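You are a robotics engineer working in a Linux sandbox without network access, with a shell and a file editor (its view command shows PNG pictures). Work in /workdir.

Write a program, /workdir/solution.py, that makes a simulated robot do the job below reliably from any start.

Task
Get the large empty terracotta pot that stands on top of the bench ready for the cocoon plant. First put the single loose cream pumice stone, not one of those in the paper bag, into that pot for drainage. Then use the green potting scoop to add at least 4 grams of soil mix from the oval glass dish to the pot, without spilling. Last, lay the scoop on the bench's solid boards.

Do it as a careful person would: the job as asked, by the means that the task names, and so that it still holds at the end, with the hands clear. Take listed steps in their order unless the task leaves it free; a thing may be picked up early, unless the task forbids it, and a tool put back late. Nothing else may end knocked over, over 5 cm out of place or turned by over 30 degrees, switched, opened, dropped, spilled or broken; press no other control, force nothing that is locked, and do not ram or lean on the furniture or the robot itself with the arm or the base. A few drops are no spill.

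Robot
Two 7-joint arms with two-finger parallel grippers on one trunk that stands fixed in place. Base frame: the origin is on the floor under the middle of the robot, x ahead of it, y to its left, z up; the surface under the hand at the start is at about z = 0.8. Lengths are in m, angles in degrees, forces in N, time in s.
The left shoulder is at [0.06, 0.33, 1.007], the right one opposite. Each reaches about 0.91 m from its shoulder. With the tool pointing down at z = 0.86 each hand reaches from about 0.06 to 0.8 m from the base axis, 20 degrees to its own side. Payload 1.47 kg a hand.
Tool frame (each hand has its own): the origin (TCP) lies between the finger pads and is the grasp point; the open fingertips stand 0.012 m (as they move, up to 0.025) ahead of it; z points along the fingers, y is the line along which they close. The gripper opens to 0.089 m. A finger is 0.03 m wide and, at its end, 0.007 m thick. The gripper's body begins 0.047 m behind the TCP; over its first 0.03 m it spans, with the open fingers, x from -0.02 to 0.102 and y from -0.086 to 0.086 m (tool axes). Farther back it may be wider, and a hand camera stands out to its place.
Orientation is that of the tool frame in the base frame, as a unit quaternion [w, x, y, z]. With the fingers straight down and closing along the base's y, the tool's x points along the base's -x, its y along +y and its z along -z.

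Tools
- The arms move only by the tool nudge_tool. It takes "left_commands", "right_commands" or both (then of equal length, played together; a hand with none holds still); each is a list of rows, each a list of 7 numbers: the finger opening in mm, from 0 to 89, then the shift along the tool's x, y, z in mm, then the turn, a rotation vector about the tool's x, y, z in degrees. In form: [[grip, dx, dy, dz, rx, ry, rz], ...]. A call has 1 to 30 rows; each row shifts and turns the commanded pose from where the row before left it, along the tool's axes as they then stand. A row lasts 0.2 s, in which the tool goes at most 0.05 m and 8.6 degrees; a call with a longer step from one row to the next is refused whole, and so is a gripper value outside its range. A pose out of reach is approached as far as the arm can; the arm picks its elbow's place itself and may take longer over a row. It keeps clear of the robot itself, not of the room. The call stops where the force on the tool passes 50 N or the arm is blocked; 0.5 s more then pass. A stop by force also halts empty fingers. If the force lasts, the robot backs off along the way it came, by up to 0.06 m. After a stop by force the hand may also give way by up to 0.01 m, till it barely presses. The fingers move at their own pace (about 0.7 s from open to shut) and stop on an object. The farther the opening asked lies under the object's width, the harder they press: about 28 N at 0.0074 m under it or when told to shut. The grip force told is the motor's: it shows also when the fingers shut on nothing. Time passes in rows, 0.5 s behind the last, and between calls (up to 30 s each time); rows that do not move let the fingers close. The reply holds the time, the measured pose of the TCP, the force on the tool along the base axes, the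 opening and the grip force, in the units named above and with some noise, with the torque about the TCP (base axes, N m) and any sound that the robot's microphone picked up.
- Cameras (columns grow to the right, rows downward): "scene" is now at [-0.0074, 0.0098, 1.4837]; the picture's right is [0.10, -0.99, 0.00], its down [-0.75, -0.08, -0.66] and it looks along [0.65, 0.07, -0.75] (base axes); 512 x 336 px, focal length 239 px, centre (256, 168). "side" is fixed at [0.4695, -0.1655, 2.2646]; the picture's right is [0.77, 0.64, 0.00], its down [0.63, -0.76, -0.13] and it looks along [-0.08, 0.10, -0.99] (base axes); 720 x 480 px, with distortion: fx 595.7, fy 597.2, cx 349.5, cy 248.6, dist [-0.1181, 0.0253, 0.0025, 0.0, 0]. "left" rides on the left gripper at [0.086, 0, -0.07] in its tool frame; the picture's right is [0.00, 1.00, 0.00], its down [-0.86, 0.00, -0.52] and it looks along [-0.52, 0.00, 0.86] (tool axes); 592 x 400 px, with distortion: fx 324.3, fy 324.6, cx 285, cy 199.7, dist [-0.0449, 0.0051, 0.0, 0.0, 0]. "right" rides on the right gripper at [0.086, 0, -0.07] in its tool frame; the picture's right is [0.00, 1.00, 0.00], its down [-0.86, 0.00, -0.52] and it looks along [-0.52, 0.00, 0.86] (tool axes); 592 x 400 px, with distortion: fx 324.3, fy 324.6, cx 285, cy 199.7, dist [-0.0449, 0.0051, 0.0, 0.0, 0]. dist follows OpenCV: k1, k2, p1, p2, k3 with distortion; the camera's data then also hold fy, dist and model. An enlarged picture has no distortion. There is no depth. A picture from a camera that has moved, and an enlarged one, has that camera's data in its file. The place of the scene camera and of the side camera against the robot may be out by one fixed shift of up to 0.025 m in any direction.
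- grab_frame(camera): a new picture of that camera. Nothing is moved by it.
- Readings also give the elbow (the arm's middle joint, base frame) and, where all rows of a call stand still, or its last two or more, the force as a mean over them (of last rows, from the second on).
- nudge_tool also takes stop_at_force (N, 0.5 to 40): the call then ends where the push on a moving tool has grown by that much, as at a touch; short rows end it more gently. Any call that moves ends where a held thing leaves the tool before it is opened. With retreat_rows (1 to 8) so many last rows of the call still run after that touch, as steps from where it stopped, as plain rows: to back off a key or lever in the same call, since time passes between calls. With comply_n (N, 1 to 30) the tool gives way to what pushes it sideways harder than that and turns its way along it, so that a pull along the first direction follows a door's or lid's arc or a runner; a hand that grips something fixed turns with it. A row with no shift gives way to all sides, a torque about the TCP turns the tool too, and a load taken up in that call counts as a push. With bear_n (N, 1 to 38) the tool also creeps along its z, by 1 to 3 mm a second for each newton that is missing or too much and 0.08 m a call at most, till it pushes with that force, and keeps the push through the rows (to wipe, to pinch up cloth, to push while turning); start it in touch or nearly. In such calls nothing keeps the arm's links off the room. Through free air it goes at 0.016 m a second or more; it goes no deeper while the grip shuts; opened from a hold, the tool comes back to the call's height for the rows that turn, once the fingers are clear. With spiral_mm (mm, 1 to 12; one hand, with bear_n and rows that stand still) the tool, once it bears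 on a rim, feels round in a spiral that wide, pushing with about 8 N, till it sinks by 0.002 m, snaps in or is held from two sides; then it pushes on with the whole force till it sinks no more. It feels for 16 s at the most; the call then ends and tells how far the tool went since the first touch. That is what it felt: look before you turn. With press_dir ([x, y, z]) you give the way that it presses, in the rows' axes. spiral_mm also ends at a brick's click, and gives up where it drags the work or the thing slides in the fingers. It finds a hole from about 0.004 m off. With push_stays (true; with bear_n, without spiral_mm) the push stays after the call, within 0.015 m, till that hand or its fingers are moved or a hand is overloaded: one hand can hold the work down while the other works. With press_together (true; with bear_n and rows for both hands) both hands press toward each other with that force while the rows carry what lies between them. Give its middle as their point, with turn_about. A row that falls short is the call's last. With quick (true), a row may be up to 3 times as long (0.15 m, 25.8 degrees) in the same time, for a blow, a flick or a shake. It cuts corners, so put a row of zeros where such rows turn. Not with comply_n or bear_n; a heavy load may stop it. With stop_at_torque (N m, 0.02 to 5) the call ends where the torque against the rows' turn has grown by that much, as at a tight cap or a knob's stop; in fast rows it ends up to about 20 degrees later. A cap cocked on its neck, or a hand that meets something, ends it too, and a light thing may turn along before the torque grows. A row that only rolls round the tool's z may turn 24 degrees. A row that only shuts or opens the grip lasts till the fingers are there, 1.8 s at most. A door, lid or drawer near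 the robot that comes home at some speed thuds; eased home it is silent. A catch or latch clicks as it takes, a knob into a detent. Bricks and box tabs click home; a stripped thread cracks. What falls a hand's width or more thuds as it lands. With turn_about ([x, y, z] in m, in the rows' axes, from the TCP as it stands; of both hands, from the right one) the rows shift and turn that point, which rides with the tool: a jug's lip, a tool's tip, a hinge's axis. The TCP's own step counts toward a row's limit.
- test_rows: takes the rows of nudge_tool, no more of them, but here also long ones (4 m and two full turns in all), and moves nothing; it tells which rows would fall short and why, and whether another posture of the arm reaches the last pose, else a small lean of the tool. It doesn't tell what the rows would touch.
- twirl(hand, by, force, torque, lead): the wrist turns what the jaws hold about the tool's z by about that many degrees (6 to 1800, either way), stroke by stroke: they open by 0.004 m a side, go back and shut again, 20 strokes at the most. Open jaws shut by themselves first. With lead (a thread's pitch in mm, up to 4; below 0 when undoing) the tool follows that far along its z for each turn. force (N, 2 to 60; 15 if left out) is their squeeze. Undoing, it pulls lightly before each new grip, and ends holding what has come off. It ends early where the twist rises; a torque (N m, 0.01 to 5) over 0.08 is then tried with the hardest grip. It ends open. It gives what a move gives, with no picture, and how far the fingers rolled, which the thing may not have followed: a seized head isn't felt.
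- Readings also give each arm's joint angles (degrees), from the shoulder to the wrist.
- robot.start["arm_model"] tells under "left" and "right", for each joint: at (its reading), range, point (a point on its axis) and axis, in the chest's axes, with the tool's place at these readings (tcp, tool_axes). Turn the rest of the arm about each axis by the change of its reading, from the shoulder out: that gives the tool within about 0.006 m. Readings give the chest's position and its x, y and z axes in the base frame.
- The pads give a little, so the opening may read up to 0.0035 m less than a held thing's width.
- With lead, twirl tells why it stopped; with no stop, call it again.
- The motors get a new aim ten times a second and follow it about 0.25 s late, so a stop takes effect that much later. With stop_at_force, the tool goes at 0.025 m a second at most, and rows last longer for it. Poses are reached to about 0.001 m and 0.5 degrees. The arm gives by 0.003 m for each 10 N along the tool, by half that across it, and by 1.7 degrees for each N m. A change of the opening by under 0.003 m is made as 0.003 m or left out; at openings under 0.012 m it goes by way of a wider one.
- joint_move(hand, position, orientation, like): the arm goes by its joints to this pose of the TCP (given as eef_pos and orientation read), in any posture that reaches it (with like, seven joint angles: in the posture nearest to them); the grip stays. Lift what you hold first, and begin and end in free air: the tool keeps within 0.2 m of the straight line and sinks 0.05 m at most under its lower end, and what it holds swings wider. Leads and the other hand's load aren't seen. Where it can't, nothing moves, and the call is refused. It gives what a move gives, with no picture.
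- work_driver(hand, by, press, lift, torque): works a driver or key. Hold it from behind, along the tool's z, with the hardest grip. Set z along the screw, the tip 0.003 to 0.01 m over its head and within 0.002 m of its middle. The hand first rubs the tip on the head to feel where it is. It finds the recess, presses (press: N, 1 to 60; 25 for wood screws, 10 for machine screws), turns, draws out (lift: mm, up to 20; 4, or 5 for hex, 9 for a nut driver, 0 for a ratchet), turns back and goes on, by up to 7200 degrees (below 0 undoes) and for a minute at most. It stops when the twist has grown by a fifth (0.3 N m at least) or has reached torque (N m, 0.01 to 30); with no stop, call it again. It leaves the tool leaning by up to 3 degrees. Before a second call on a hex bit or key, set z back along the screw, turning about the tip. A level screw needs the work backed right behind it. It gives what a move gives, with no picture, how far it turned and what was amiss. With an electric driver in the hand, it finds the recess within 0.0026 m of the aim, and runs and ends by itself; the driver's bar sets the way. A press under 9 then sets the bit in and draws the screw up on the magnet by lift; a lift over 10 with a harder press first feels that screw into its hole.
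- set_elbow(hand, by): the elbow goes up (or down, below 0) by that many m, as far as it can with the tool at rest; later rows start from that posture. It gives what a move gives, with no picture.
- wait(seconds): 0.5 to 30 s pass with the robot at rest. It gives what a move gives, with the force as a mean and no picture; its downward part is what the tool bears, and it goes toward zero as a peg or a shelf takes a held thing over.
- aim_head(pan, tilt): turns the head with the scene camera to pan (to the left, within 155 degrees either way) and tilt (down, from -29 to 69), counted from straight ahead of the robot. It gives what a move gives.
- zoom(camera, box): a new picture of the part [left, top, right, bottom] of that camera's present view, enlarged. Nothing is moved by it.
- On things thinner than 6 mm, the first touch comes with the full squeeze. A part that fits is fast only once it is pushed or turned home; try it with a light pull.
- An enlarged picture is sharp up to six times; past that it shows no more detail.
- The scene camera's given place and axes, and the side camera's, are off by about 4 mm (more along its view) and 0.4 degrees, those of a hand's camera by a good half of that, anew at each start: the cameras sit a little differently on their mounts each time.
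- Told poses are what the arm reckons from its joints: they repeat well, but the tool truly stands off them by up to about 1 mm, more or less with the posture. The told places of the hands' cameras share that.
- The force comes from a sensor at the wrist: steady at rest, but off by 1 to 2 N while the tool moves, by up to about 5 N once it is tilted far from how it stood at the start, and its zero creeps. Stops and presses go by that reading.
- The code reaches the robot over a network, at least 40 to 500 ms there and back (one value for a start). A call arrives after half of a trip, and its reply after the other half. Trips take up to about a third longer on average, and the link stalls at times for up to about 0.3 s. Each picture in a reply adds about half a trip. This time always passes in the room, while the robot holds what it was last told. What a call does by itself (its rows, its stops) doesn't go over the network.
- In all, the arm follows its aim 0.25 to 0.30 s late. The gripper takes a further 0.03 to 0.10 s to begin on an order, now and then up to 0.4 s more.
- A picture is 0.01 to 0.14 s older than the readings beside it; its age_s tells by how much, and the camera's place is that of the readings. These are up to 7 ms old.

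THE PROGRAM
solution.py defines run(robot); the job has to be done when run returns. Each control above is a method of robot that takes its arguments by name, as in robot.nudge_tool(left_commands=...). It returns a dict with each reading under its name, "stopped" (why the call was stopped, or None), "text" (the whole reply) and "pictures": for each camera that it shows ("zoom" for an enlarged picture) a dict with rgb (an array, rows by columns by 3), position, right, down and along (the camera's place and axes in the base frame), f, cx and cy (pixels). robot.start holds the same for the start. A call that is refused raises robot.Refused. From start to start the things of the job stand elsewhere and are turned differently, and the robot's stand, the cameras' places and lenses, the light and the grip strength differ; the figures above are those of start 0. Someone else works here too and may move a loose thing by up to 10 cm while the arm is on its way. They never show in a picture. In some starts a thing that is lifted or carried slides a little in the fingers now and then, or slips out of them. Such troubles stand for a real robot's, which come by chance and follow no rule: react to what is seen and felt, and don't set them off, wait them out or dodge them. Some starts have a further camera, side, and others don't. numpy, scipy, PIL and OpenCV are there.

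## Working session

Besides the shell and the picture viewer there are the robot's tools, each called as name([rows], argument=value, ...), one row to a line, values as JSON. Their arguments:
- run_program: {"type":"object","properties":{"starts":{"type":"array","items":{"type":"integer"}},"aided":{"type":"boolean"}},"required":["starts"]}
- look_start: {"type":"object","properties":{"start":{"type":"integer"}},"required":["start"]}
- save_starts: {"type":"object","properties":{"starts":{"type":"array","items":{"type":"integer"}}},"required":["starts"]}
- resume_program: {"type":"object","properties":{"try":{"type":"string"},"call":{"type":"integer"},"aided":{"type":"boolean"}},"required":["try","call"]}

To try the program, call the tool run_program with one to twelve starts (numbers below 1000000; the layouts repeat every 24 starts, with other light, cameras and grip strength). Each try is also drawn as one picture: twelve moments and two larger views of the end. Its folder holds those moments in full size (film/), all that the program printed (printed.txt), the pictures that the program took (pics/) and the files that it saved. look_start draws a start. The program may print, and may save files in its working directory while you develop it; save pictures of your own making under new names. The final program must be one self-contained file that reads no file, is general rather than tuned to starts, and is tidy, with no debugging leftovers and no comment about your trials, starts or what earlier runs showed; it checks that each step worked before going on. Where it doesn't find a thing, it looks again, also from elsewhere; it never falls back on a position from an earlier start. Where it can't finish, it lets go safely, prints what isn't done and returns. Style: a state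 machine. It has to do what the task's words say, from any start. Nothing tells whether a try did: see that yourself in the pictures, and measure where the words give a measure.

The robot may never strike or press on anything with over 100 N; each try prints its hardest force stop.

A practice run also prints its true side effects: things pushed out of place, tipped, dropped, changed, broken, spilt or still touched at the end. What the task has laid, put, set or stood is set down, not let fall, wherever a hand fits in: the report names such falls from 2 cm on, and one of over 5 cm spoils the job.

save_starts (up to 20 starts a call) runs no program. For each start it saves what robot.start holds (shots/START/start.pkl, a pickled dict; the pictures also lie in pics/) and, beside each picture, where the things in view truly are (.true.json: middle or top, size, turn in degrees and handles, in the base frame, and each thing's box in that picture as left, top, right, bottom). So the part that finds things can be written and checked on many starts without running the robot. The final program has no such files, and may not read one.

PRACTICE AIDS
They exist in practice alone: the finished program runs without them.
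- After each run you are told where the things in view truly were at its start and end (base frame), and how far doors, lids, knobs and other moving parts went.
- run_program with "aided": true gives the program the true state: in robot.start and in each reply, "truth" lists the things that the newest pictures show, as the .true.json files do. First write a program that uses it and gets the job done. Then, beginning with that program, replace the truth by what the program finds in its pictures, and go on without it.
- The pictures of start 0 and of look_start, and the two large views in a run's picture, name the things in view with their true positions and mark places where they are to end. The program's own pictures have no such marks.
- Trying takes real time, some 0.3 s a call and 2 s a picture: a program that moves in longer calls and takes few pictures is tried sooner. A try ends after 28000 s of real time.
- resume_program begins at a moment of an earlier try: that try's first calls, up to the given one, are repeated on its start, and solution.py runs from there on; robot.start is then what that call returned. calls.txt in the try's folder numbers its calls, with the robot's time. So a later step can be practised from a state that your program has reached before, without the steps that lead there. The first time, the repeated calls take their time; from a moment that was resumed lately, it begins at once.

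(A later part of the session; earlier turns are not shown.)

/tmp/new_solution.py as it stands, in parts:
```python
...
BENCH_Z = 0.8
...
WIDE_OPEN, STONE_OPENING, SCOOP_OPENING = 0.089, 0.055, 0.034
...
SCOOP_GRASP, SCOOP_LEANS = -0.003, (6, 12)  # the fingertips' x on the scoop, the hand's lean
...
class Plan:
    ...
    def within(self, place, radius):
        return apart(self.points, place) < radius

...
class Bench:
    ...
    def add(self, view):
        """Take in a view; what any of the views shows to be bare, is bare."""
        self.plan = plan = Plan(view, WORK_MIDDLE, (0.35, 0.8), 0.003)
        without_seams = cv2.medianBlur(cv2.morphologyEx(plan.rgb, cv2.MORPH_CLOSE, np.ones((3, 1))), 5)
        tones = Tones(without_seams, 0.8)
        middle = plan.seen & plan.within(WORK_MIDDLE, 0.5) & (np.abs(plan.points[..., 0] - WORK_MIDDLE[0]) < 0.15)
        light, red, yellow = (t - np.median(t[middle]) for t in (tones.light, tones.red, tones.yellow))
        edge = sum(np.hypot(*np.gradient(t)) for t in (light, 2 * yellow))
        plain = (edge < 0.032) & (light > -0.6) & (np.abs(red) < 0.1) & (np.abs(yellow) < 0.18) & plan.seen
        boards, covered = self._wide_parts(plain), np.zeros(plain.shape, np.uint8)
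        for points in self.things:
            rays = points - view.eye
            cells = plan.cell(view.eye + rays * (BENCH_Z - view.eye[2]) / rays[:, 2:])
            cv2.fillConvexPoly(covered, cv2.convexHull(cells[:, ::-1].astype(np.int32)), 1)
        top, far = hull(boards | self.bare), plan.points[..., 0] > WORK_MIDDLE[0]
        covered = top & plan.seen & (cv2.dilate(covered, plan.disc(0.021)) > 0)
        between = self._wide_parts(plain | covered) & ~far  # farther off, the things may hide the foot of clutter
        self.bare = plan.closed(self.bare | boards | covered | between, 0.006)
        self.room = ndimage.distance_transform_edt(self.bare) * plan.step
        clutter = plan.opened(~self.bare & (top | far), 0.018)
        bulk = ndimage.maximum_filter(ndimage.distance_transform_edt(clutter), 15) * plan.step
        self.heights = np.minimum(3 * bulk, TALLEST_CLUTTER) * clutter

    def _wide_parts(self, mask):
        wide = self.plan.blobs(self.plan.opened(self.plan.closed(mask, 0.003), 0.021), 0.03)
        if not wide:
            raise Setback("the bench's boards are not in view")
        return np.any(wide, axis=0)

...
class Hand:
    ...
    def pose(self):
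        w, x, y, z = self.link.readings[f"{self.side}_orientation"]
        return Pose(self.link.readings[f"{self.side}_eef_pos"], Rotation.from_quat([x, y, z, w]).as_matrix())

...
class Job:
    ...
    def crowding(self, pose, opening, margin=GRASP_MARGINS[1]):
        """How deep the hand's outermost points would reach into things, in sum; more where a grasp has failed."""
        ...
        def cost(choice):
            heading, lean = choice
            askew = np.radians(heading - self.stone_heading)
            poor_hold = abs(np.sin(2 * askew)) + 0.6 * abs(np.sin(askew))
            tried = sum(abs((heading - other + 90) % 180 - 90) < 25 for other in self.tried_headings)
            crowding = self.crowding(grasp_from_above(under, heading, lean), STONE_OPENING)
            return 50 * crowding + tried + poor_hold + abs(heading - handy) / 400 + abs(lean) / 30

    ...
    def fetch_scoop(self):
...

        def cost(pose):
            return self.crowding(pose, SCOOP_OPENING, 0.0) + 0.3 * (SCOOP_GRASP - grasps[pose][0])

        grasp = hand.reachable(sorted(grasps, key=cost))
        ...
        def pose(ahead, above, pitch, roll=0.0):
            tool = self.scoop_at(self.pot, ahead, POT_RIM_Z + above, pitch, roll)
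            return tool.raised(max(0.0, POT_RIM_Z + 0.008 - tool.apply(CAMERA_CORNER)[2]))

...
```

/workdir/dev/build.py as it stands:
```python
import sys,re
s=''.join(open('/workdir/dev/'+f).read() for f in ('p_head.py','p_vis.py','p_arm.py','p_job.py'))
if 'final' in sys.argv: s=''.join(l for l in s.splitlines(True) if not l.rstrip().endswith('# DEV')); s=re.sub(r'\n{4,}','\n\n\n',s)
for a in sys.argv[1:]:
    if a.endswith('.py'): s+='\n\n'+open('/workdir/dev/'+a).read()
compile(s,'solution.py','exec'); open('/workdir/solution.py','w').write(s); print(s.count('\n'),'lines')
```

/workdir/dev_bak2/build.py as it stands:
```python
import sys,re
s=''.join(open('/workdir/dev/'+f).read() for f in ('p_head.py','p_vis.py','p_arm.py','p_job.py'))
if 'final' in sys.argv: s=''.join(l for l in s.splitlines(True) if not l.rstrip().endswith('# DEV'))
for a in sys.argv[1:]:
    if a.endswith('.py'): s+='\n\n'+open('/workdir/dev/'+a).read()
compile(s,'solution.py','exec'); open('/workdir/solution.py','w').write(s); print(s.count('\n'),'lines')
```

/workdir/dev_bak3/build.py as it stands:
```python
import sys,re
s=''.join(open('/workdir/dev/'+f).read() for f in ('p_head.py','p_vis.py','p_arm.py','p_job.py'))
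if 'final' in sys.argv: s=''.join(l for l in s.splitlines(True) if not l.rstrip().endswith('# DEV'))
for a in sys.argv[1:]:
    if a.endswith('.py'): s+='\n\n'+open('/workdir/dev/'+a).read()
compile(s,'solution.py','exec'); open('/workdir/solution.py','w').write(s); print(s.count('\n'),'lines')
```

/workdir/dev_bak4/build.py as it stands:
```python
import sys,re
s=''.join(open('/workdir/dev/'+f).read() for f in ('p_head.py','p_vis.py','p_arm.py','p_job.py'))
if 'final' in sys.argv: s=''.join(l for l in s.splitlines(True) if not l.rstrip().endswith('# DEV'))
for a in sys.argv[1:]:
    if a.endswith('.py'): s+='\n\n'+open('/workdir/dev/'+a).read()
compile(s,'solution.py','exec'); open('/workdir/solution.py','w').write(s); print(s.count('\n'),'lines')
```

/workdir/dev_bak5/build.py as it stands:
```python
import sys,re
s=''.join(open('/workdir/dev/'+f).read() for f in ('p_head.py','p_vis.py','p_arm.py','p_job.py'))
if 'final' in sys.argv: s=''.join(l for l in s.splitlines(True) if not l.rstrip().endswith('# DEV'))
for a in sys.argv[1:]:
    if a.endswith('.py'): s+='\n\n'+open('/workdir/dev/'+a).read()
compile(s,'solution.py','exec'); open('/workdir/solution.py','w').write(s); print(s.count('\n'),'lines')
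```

View /tmp/m.png

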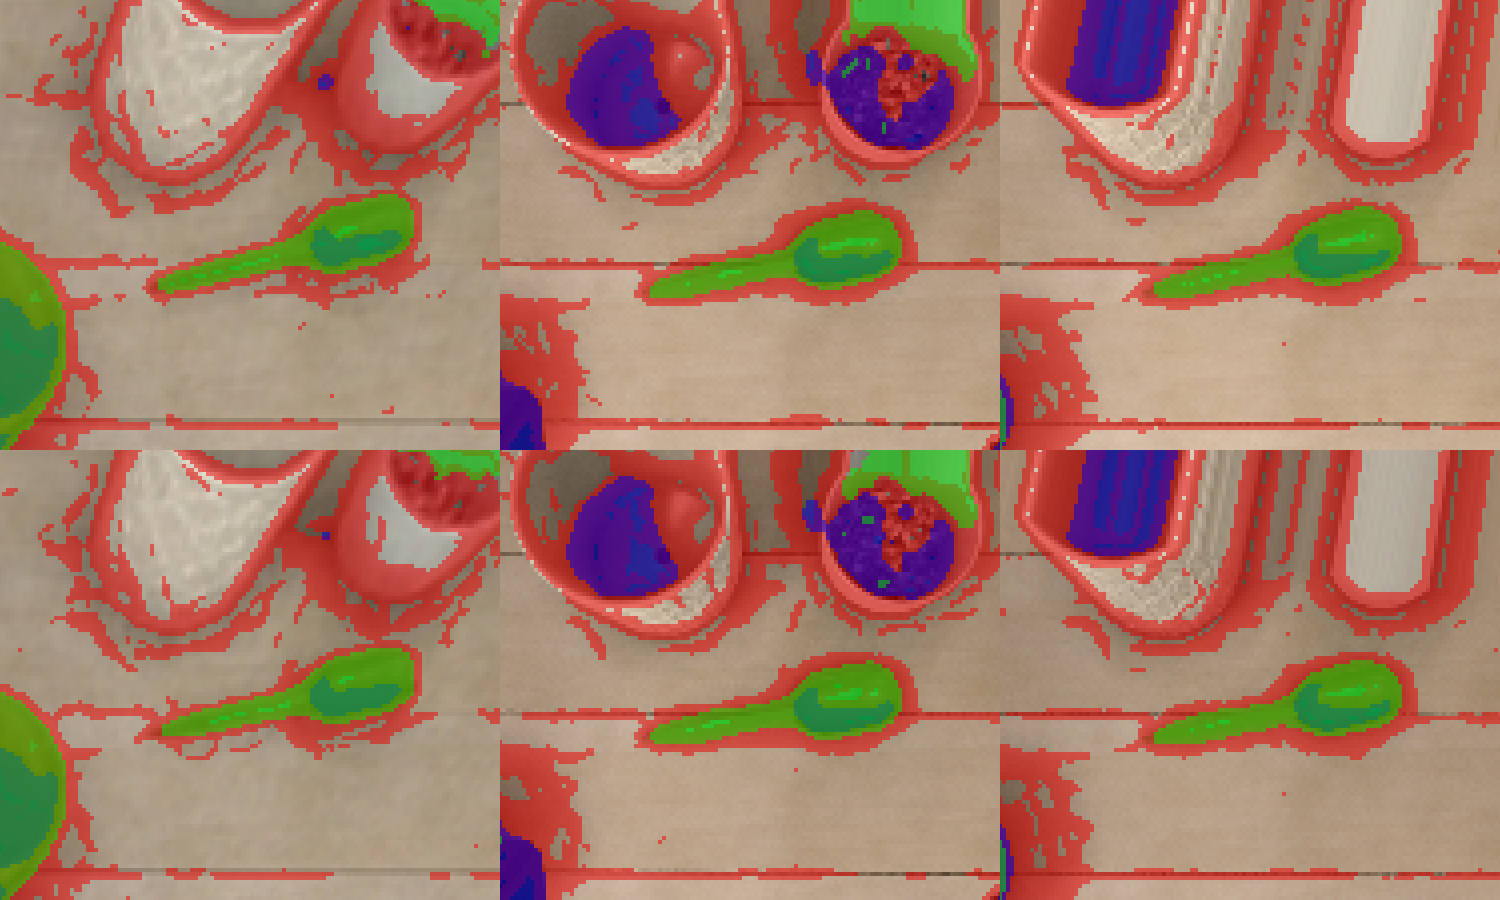

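```bash
cd /workdir; cut -c1-160 runs/054_start449/log.txt | sed -n '/^fetch/,/^!!/p' | head -14
cd dev; python - <<'E'
s=open('p_vis.py').read()
old="""        between = self._wide_parts(plain | covered) & ~far  # farther off, the things may hide the foot of clutter
"""
new="""        steep = ~far | plan.within(view.eye, 0.2)  # seen aslant, the things may hide the foot of clutter
        between = self._wide_parts(plain | covered) & steep
"""
assert old in s; open('p_vis.py','w').write(s.replace(old,new))
s=open('p_job.py').read()
old="""        def cost(pose):
            return self.crowding(pose, SCOOP_OPENING, 0.0) + 0.3 * (SCOOP_GRASP - grasps[pose][0])
"""
new="""        def cost(pose):  # the handle thins toward its end, where it can hardly be pinched off the boards
            on_boards = pose.p[2] < BENCH_Z + 0.04
            return self.crowding(pose, SCOOP_OPENING, 0.0) + (3 if on_boards else 0.3) * (SCOOP_GRASP - grasps[pose][0])
"""
assert old in s; open('p_job.py','w').write(s.replace(old,new))
E
cat p_head.py p_vis.py p_arm.py p_job.py > /tmp/new_solution.py; python q18.py; awk 'length>120 && !/# DEV/' /tmp/new_solution.py
```

```text
fetch (-0.003 0 6) 0 0.0098
  nudge t 62 right (0.4851 -0.3491 1.101) w 0.034 F (0.3 -0.8 0.3) (1 -29 -3 131 -2 54 2) None
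  joint t 64.3 right (0.455 -0.358 1.05) w 0.034 (1 -17 -2 121 -6 75 79) None
  nudge t 65.9 right (0.454 -0.3588 0.9073) w 0.034 F (0.5 0.5 -0.2) (0 -11 -2 139 -8 50 81) None
  nudge t 71 right (0.4547 -0.3588 0.8261) w 0.034 F (-0.2 -0.2 0.8) (-1 -1 -2 144 -9 35 83) stopped in row 22 (right hand): the force on the tool changed by as
  nudge t 71.8 right (0.4549 -0.359 0.8281) w 0.034 F (-0.1 0.2 0.2) (-1 -1 -2 144 -9 36 83) None
  nudge t 73 right (0.4549 -0.359 0.8281) w 0.0097 F (-0.1 0.1 0.1) (-1 -1 -2 144 -9 36 83) None
  nudge t 74.1 right (0.4544 -0.3591 0.8476) w 0.0097 F (-0.2 -0.2 -0.4) (-1 -4 -2 143 -8 39 82) None
inward (0 0 0)
  nudge t 75.8 right (0.4543 -0.3581 0.9684) w 0 F (0.3 -0.3 -0.3) (-0 -15 -1 133 -6 61 80) stopped in row 6 (right hand): the held thing left the tool; the com
!! the right hand lost what it held
fetch (-0.003 0 6) 0 0.0209
  nudge t 88.2 right (0.4707 -0.3061 1.101) w 0.0335 F (0.2 -0.3 -0.1) (5 -32 -1 132 -1 55 1) None
  joint t 90.6 right (0.4421 -0.3179 1.05) w 0.0335 (4 -20 1 124 -5 75 81) None
/workdir/runs/054_start473 049_scene.png
0 -0.003 6: 0.035 0.057 | 12: 0.036 0.057 | 19: 0.034 0.076 | 26: 0.034 0.090 | -4: 0.000 0.042 | -12: 0.000 0.022
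0 -0.03 6: 0.023 0.086 | 12: 0.034 0.092 | 19: 0.027 0.089 | 26: 0.022 0.080 | -4: 0.027 0.049 | -12: 0.029 0.049
0 -0.05 6: 0.030 0.082 | 12: 0.023 0.045 | 19: 0.016 0.038 | 26: 0.011 0.033 | -4: 0.034 0.093 | -12: 0.018 0.083
0 -0.07 6: 0.019 0.041 | 12: 0.012 0.034 | 19: 0.000 0.027 | 26: 0.011 0.011 | -4: 0.029 0.051 | -12: 0.037 0.086
180 -0.003 6: 0.000 0.037 | 12: 0.000 0.022 | 19: 0.000 0.000 | 26: 0.000 0.000 | -4: 0.034 0.055 | -12: 0.036 0.057
180 -0.03 6: 0.027 0.049 | 12: 0.029 0.049 | 19: 0.013 0.047 | 26: 0.000 0.034 | -4: 0.024 0.083 | -12: 0.034 0.092
180 -0.05 6: 0.016 0.091 | 12: 0.018 0.083 | 19: 0.021 0.076 | 26: 0.025 0.046 | -4: 0.032 0.088 | -12: 0.023 0.045
180 -0.07 6: 0.031 0.053 | 12: 0.037 0.086 | 19: 0.049 0.092 | 26: 0.014 0.095 | -4: 0.021 0.043 | -12: 0.012 0.034
/workdir/runs/054_start473 071_scene.png
0 -0.003 6: 0.028 0.048 | 12: 0.026 0.046 | 19: 0.026 0.060 | 26: 0.026 0.081 | -4: 0.000 0.043 | -12: 0.000 0.021
0 -0.03 6: 0.000 0.078 | 12: 0.014 0.078 | 19: 0.018 0.066 | 26: 0.013 0.050 | -4: 0.018 0.037 | -12: 0.019 0.039
0 -0.05 6: 0.020 0.059 | 12: 0.014 0.034 | 19: 0.000 0.028 | 26: 0.000 0.024 | -4: 0.016 0.079 | -12: 0.000 0.074
0 -0.07 6: 0.000 0.031 | 12: 0.000 0.026 | 19: 0.000 0.014 | 26: 0.000 0.000 | -4: 0.021 0.040 | -12: 0.027 0.062
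180 -0.003 6: 0.000 0.038 | 12: 0.000 0.021 | 19: 0.000 0.000 | 26: 0.000 0.000 | -4: 0.028 0.049 | -12: 0.026 0.046
180 -0.03 6: 0.018 0.043 | 12: 0.019 0.039 | 19: 0.018 0.042 | 26: 0.000 0.035 | -4: 0.002 0.075 | -12: 0.014 0.078
180 -0.05 6: 0.000 0.077 | 12: 0.000 0.074 | 19: 0.012 0.065 | 26: 0.016 0.036 | -4: 0.023 0.063 | -12: 0.014 0.034
180 -0.07 6: 0.022 0.042 | 12: 0.027 0.062 | 19: 0.033 0.077 | 26: 0.000 0.083 | -4: 0.000 0.033 | -12: 0.000 0.026
{'pumice stone': ([0.237, 0.481, 0.811], [0.026, 0.027, 0.023]), 'large terracotta pot': ([0.34, -0.113, 0.849], [0.128, 0.125, 0.098]), 'green potting scoop': ([0.456, -0.363, 0.804], [0.19, 0.042, 0.016]), 'oval glass dish': ([0.39, 0.15, 0.826], [0.319, 0.224, 0.052]), 'potting bench': ([0.46, 0.1, 0.8], [1.68, 0.45]), 'shrivelled leaf': ([0.543, -0.132, 0.803], [0.041, 0.014, 0.008]), 'cream glazed pot': ([0.575, -0.285, 0.858], [0.121, 0.119, 0.117]), 'cocoon plant leaf': ([0.572, -0.053, 0.805], [0.047, 0.01, 0.012])}
```

View /tmp/m.png

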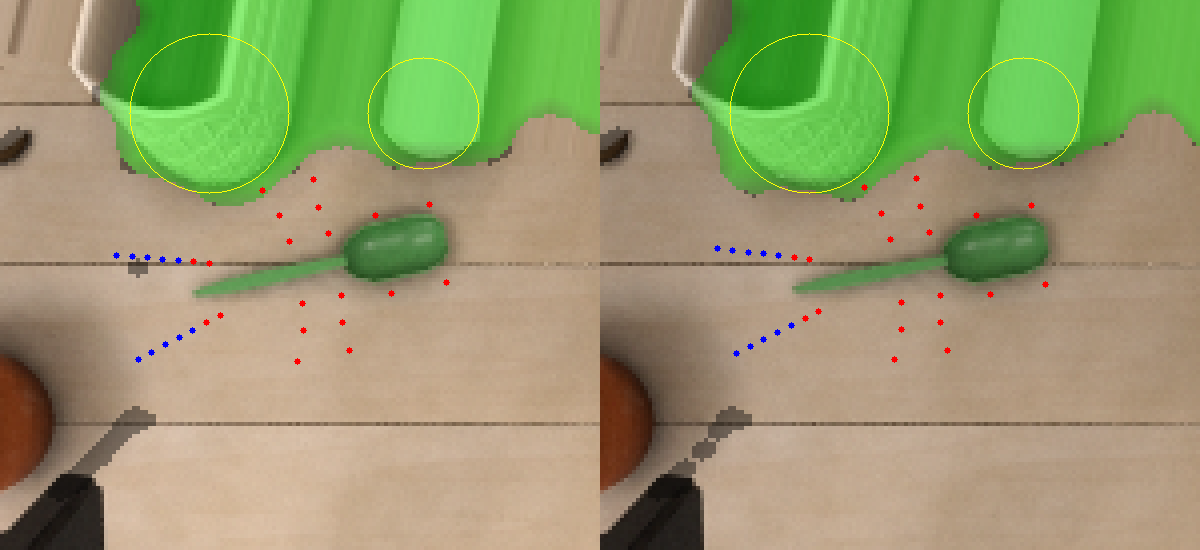

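```bash
cd /workdir/dev; python build.py; wc -l ../solution.py
```

```text
1333 lines
1333 ../solution.py
```

run_program(starts=[593,617,641,665])

```text
start 593: the program ran to its end; ended at 186 s after 113 calls; force stops 0; side effects: none; picture: runs/055_start593/film.png
truly, at the start (base frame, m): pumice stone middle [0.237, 0.481, 0.811], turned 87.0 degrees; large terracotta pot middle [0.34, -0.113, 0.849], turned 61.0 degrees; green potting scoop middle [0.456, -0.363, 0.804], turned -78.0 degrees; oval glass dish middle [0.39, 0.15, 0.826], turned -90.0 degrees; potting bench top [0.46, 0.1, 0.8], turned -90.0 degrees; cocoon plant leaf middle [0.528, 0.022, 0.805], turned 40.0 degrees; cream glazed pot middle [0.575, -0.285, 0.858], turned -90.0 degrees; shrivelled leaf middle [0.543, -0.132, 0.803], turned -55.0 degrees; cocoon plant leaf middle [0.583, 0.091, 0.805], turned -70.0 degrees; cocoon plant leaf middle [0.572, -0.053, 0.805], turned -140.0 degrees
truly, at the end (base frame, m): pumice stone middle [0.332, -0.117, 0.818], turned -63.0 degrees; large terracotta pot middle [0.34, -0.113, 0.849], turned 61.0 degrees; green potting scoop middle [0.425, -0.364, 0.804], turned 90.0 degrees; oval glass dish middle [0.39, 0.15, 0.826], turned -90.0 degrees; potting bench top [0.46, 0.1, 0.8], turned -90.0 degrees; lid middle [0.6, 0.655, 0.894], turned -90.0 degrees; pebble cup middle [0.575, -0.445, 0.838], turned -90.0 degrees; fertiliser jar middle [0.6, 0.655, 0.849], turned -90.0 degrees; fertiliser saucer middle [0.625, 0.49, 0.809], turned -90.0 degrees; cream glazed pot middle [0.575, -0.285, 0.858], turned -90.0 degrees; tweezer spoon middle [0.581, 0.335, 0.805], turned 70.0 degrees; pot saucer middle [0.575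, -0.66, 0.81], turned -90.0 degrees; sprung prong of the tweezer spoon middle [0.565, 0.311, 0.805], turned to -0.0 degrees (shut 0.0, open 15.0); moisture meter middle [0.675, -0.618, 0.813], turned -90.0 degrees
truly, parts that move: sprung prong of the tweezer spoon turns from 0 (shut) to 15 (open) degrees: -0 at the start, -0 to -0 on the way, -0 at the end; label drawer slides from 0 (shut) to 320 (open) mm: 0 at the start, 0 to 0 on the way, 0 at the end; kitchen scale tare button slides from 0 (shut) to 2 (open) mm: -0 at the start, -0 to -0 on the way, -0 at the end; tool drawer slides from 0 (shut) to 320 (open) mm: 0 at the start, 0 to 0 on the way, 0 at the end; cloth drawer slides from 0 (shut) to 320 (open) mm: 0 at the start, 0 to 0 on the way, 0 at the end
soil area 43.7 poured 12.4 {'survey': 2, 'pick_scoop': 2, 'lay_scoop': 2}
Done: the stone and the soil mix are in the pot, and the scoop lies on the bench.

start 617: the program ran to its end; ended at 168 s after 91 calls; force stops 0; side effects: none; picture: runs/055_start617/film.png
truly, at the start (base frame, m): pumice stone middle [0.237, 0.481, 0.811], turned 87.0 degrees; large terracotta pot middle [0.34, -0.113, 0.849], turned 61.0 degrees; green potting scoop middle [0.456, -0.363, 0.804], turned -78.0 degrees; oval glass dish middle [0.39, 0.15, 0.826], turned -90.0 degrees; potting bench top [0.46, 0.1, 0.8], turned -90.0 degrees; sprung prong of the tweezer spoon middle [0.565, 0.311, 0.805], turned to -0.0 degrees (shut 0.0, open 15.0); cocoon plant leaf middle [0.583, 0.091, 0.805], turned -70.0 degrees; cocoon plant leaf middle [0.528, 0.022, 0.805], turned 40.0 degrees; tweezer spoon middle [0.581, 0.335, 0.805], turned 70.0 degrees; cream glazed pot middle [0.575, -0.285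, 0.858], turned -90.0 degrees; shrivelled leaf middle [0.543, -0.132, 0.803], turned -55.0 degrees; tool drawer middle [0.416, 0.1, 0.705], slid to 0.0 (shut 0.0, open 0.32); cocoon plant leaf middle [0.572, -0.053, 0.805], turned -140.0 degrees
truly, at the end (base frame, m): pumice stone middle [0.33, -0.124, 0.818], turned -88.0 degrees; large terracotta pot middle [0.34, -0.113, 0.849], turned 61.0 degrees; green potting scoop middle [0.445, -0.364, 0.804], turned 90.0 degrees; oval glass dish middle [0.39, 0.15, 0.826], turned -90.0 degrees; potting bench top [0.46, 0.1, 0.8], turned -90.0 degrees; lid middle [0.6, 0.655, 0.894], turned -90.0 degrees; pebble cup middle [0.575, -0.445, 0.838], turned -90.0 degrees; fertiliser jar middle [0.6, 0.655, 0.849], turned -90.0 degrees; fertiliser saucer middle [0.625, 0.49, 0.809], turned -90.0 degrees; cream glazed pot middle [0.575, -0.285, 0.858], turned -90.0 degrees; pot saucer middle [0.575, -0.66, 0.81], turned -90.0 degrees; tweezer spoon middle [0.581, 0.335, 0.805], turned 70.0 degrees; sprung prong of the tweezer spoon middle [0.565, 0.311, 0.805], turned to -0.0 degrees (shut 0.0, open 15.0); moisture meter middle [0.675, -0.618, 0.813], turned -90.0 degrees
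truly, parts that move: sprung prong of the tweezer spoon turns from 0 (shut) to 15 (open) degrees: -0 at the start, -0 to -0 on the way, -0 at the end; tool drawer slides from 0 (shut) to 320 (open) mm: 0 at the start, 0 to 0 on the way, 0 at the end; label drawer slides from 0 (shut) to 320 (open) mm: 0 at the start, 0 to 0 on the way, 0 at the end; kitchen scale tare button slides from 0 (shut) to 2 (open) mm: -0 at the start, -0 to -0 on the way, -0 at the end; cloth drawer slides from 0 (shut) to 320 (open) mm: 0 at the start, 0 to 0 on the way, 0 at the end
soil area 33.3 poured 11.7 {'survey': 2}
Done: the stone and the soil mix are in the pot, and the scoop lies on the bench.

start 641: the program ran to its end; ended at 196 s after 123 calls; force stops 0; side effects: none; picture: runs/055_start641/film.png
truly, at the start (base frame, m): pumice stone middle [0.237, 0.481, 0.811], turned 87.0 degrees; large terracotta pot middle [0.34, -0.113, 0.849], turned 61.0 degrees; green potting scoop middle [0.456, -0.363, 0.804], turned -78.0 degrees; oval glass dish middle [0.39, 0.15, 0.826], turned -90.0 degrees; potting bench top [0.46, 0.1, 0.8], turned -90.0 degrees; cream glazed pot middle [0.575, -0.285, 0.858], turned -90.0 degrees; shrivelled leaf middle [0.543, -0.132, 0.803], turned -55.0 degrees
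truly, at the end (base frame, m): pumice stone middle [0.31, -0.115, 0.815], turned -116.0 degrees; large terracotta pot middle [0.34, -0.113, 0.849], turned 61.0 degrees; green potting scoop middle [0.412, -0.331, 0.804], turned 60.0 degrees; oval glass dish middle [0.39, 0.15, 0.826], turned -90.0 degrees; potting bench top [0.46, 0.1, 0.8], turned -90.0 degrees; lid middle [0.6, 0.655, 0.894], turned -90.0 degrees; pebble cup middle [0.575, -0.445, 0.838], turned -90.0 degrees; fertiliser jar middle [0.6, 0.655, 0.849], turned -90.0 degrees; fertiliser saucer middle [0.625, 0.49, 0.809], turned -90.0 degrees; cream glazed pot middle [0.575, -0.285, 0.858], turned -90.0 degrees; pot saucer middle [0.575, -0.66, 0.81], turned -90.0 degrees; tweezer spoon middle [0.581, 0.335, 0.805], turned 70.0 degrees; moisture meter middle [0.675, -0.618, 0.813], turned -90.0 degrees; sprung prong of the tweezer spoon middle [0.565, 0.311, 0.805], turned to -0.0 degrees (shut 0.0, open 15.0)
truly, parts that move: sprung prong of the tweezer spoon turns from 0 (shut) to 15 (open) degrees: -0 at the start, -0 to -0 on the way, -0 at the end; label drawer slides from 0 (shut) to 320 (open) mm: 0 at the start, 0 to 0 on the way, 0 at the end; kitchen scale tare button slides from 0 (shut) to 2 (open) mm: -0 at the start, -0 to -0 on the way, -0 at the end; tool drawer slides from 0 (shut) to 320 (open) mm: 0 at the start, 0 to 0 on the way, 0 at the end; cloth drawer slides from 0 (shut) to 320 (open) mm: 0 at the start, 0 to 0 on the way, 0 at the end
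soil area 23.0 poured 14.4 {'survey': 2, 'pick_scoop': 2, 'lay_scoop': 2}
Done: the stone and the soil mix are in the pot, and the scoop lies on the bench.

start 665: the program ran to its end; ended at 202 s after 113 calls; force stops 0; side effects: none; picture: runs/055_start665/film.png
truly, at the start (base frame, m): pumice stone middle [0.237, 0.481, 0.811], turned 87.0 degrees; large terracotta pot middle [0.34, -0.113, 0.849], turned 61.0 degrees; green potting scoop middle [0.456, -0.363, 0.804], turned -78.0 degrees; oval glass dish middle [0.39, 0.15, 0.826], turned -90.0 degrees; potting bench top [0.46, 0.1, 0.8], turned -90.0 degrees; cream glazed pot middle [0.575, -0.285, 0.858], turned -90.0 degrees; shrivelled leaf middle [0.543, -0.132, 0.803], turned -55.0 degrees; cocoon plant leaf middle [0.528, 0.022, 0.805], turned 40.0 degrees; cocoon plant leaf middle [0.583, 0.091, 0.805], turned -70.0 degrees; cocoon plant leaf middle [0.572, -0.053, 0.805], turned -140.0 degrees
truly, at the end (base frame, m): pumice stone middle [0.344, -0.119, 0.818], turned -81.0 degrees; large terracotta pot middle [0.34, -0.113, 0.849], turned 61.0 degrees; green potting scoop middle [0.428, -0.362, 0.804], turned 90.0 degrees; oval glass dish middle [0.39, 0.15, 0.826], turned -90.0 degrees; potting bench top [0.46, 0.1, 0.8], turned -90.0 degrees; lid middle [0.6, 0.655, 0.894], turned -90.0 degrees; pebble cup middle [0.575, -0.445, 0.838], turned -90.0 degrees; fertiliser jar middle [0.6, 0.655, 0.849], turned -90.0 degrees; fertiliser saucer middle [0.625, 0.49, 0.809], turned -90.0 degrees; cream glazed pot middle [0.575, -0.285, 0.858], turned -90.0 degrees; tweezer spoon middle [0.581, 0.335, 0.805], turned 70.0 degrees; pot saucer middle [0.575, -0.66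, 0.81], turned -90.0 degrees; sprung prong of the tweezer spoon middle [0.565, 0.311, 0.805], turned to -0.0 degrees (shut 0.0, open 15.0); moisture meter middle [0.675, -0.618, 0.813], turned -90.0 degrees
truly, parts that move: sprung prong of the tweezer spoon turns from 0 (shut) to 15 (open) degrees: -0 at the start, -0 to -0 on the way, -0 at the end; label drawer slides from 0 (shut) to 320 (open) mm: 0 at the start, 0 to 0 on the way, 0 at the end; kitchen scale tare button slides from 0 (shut) to 2 (open) mm: -0 at the start, -0 to -0 on the way, -0 at the end; tool drawer slides from 0 (shut) to 320 (open) mm: 0 at the start, 0 to 0 on the way, 0 at the end; cloth drawer slides from 0 (shut) to 320 (open) mm: 0 at the start, 0 to 0 on the way, 0 at the end
soil area 34.7 poured 11.2 {'survey': 2, 'pick_scoop': 2, 'lay_scoop': 2}
Done: the stone and the soil mix are in the pot, and the scoop lies on the bench.
```

```bash
cd /workdir/dev; python build.py final; cp ../solution.py final_f.py; for p in head vis arm job; do cp p_$p.py p_$p.f; done; grep -n "DEV\|log(\|imwrite\|truth\|open(" ../solution.py; awk 'length>120' ../solution.py; python -m pyflakes ../solution.py 2>&1 | head; python -c "import ast;ast.parse(open('/workdir/solution.py').read())"; wc -l ../solution.py
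```

```text
1300 lines
168:        r, g, b = np.log(cv2.GaussianBlur(rgb, (0, 0), blur) + 5.0).transpose(2, 0, 1)
python3.13: No module named pyflakes
1300 ../solution.py
```

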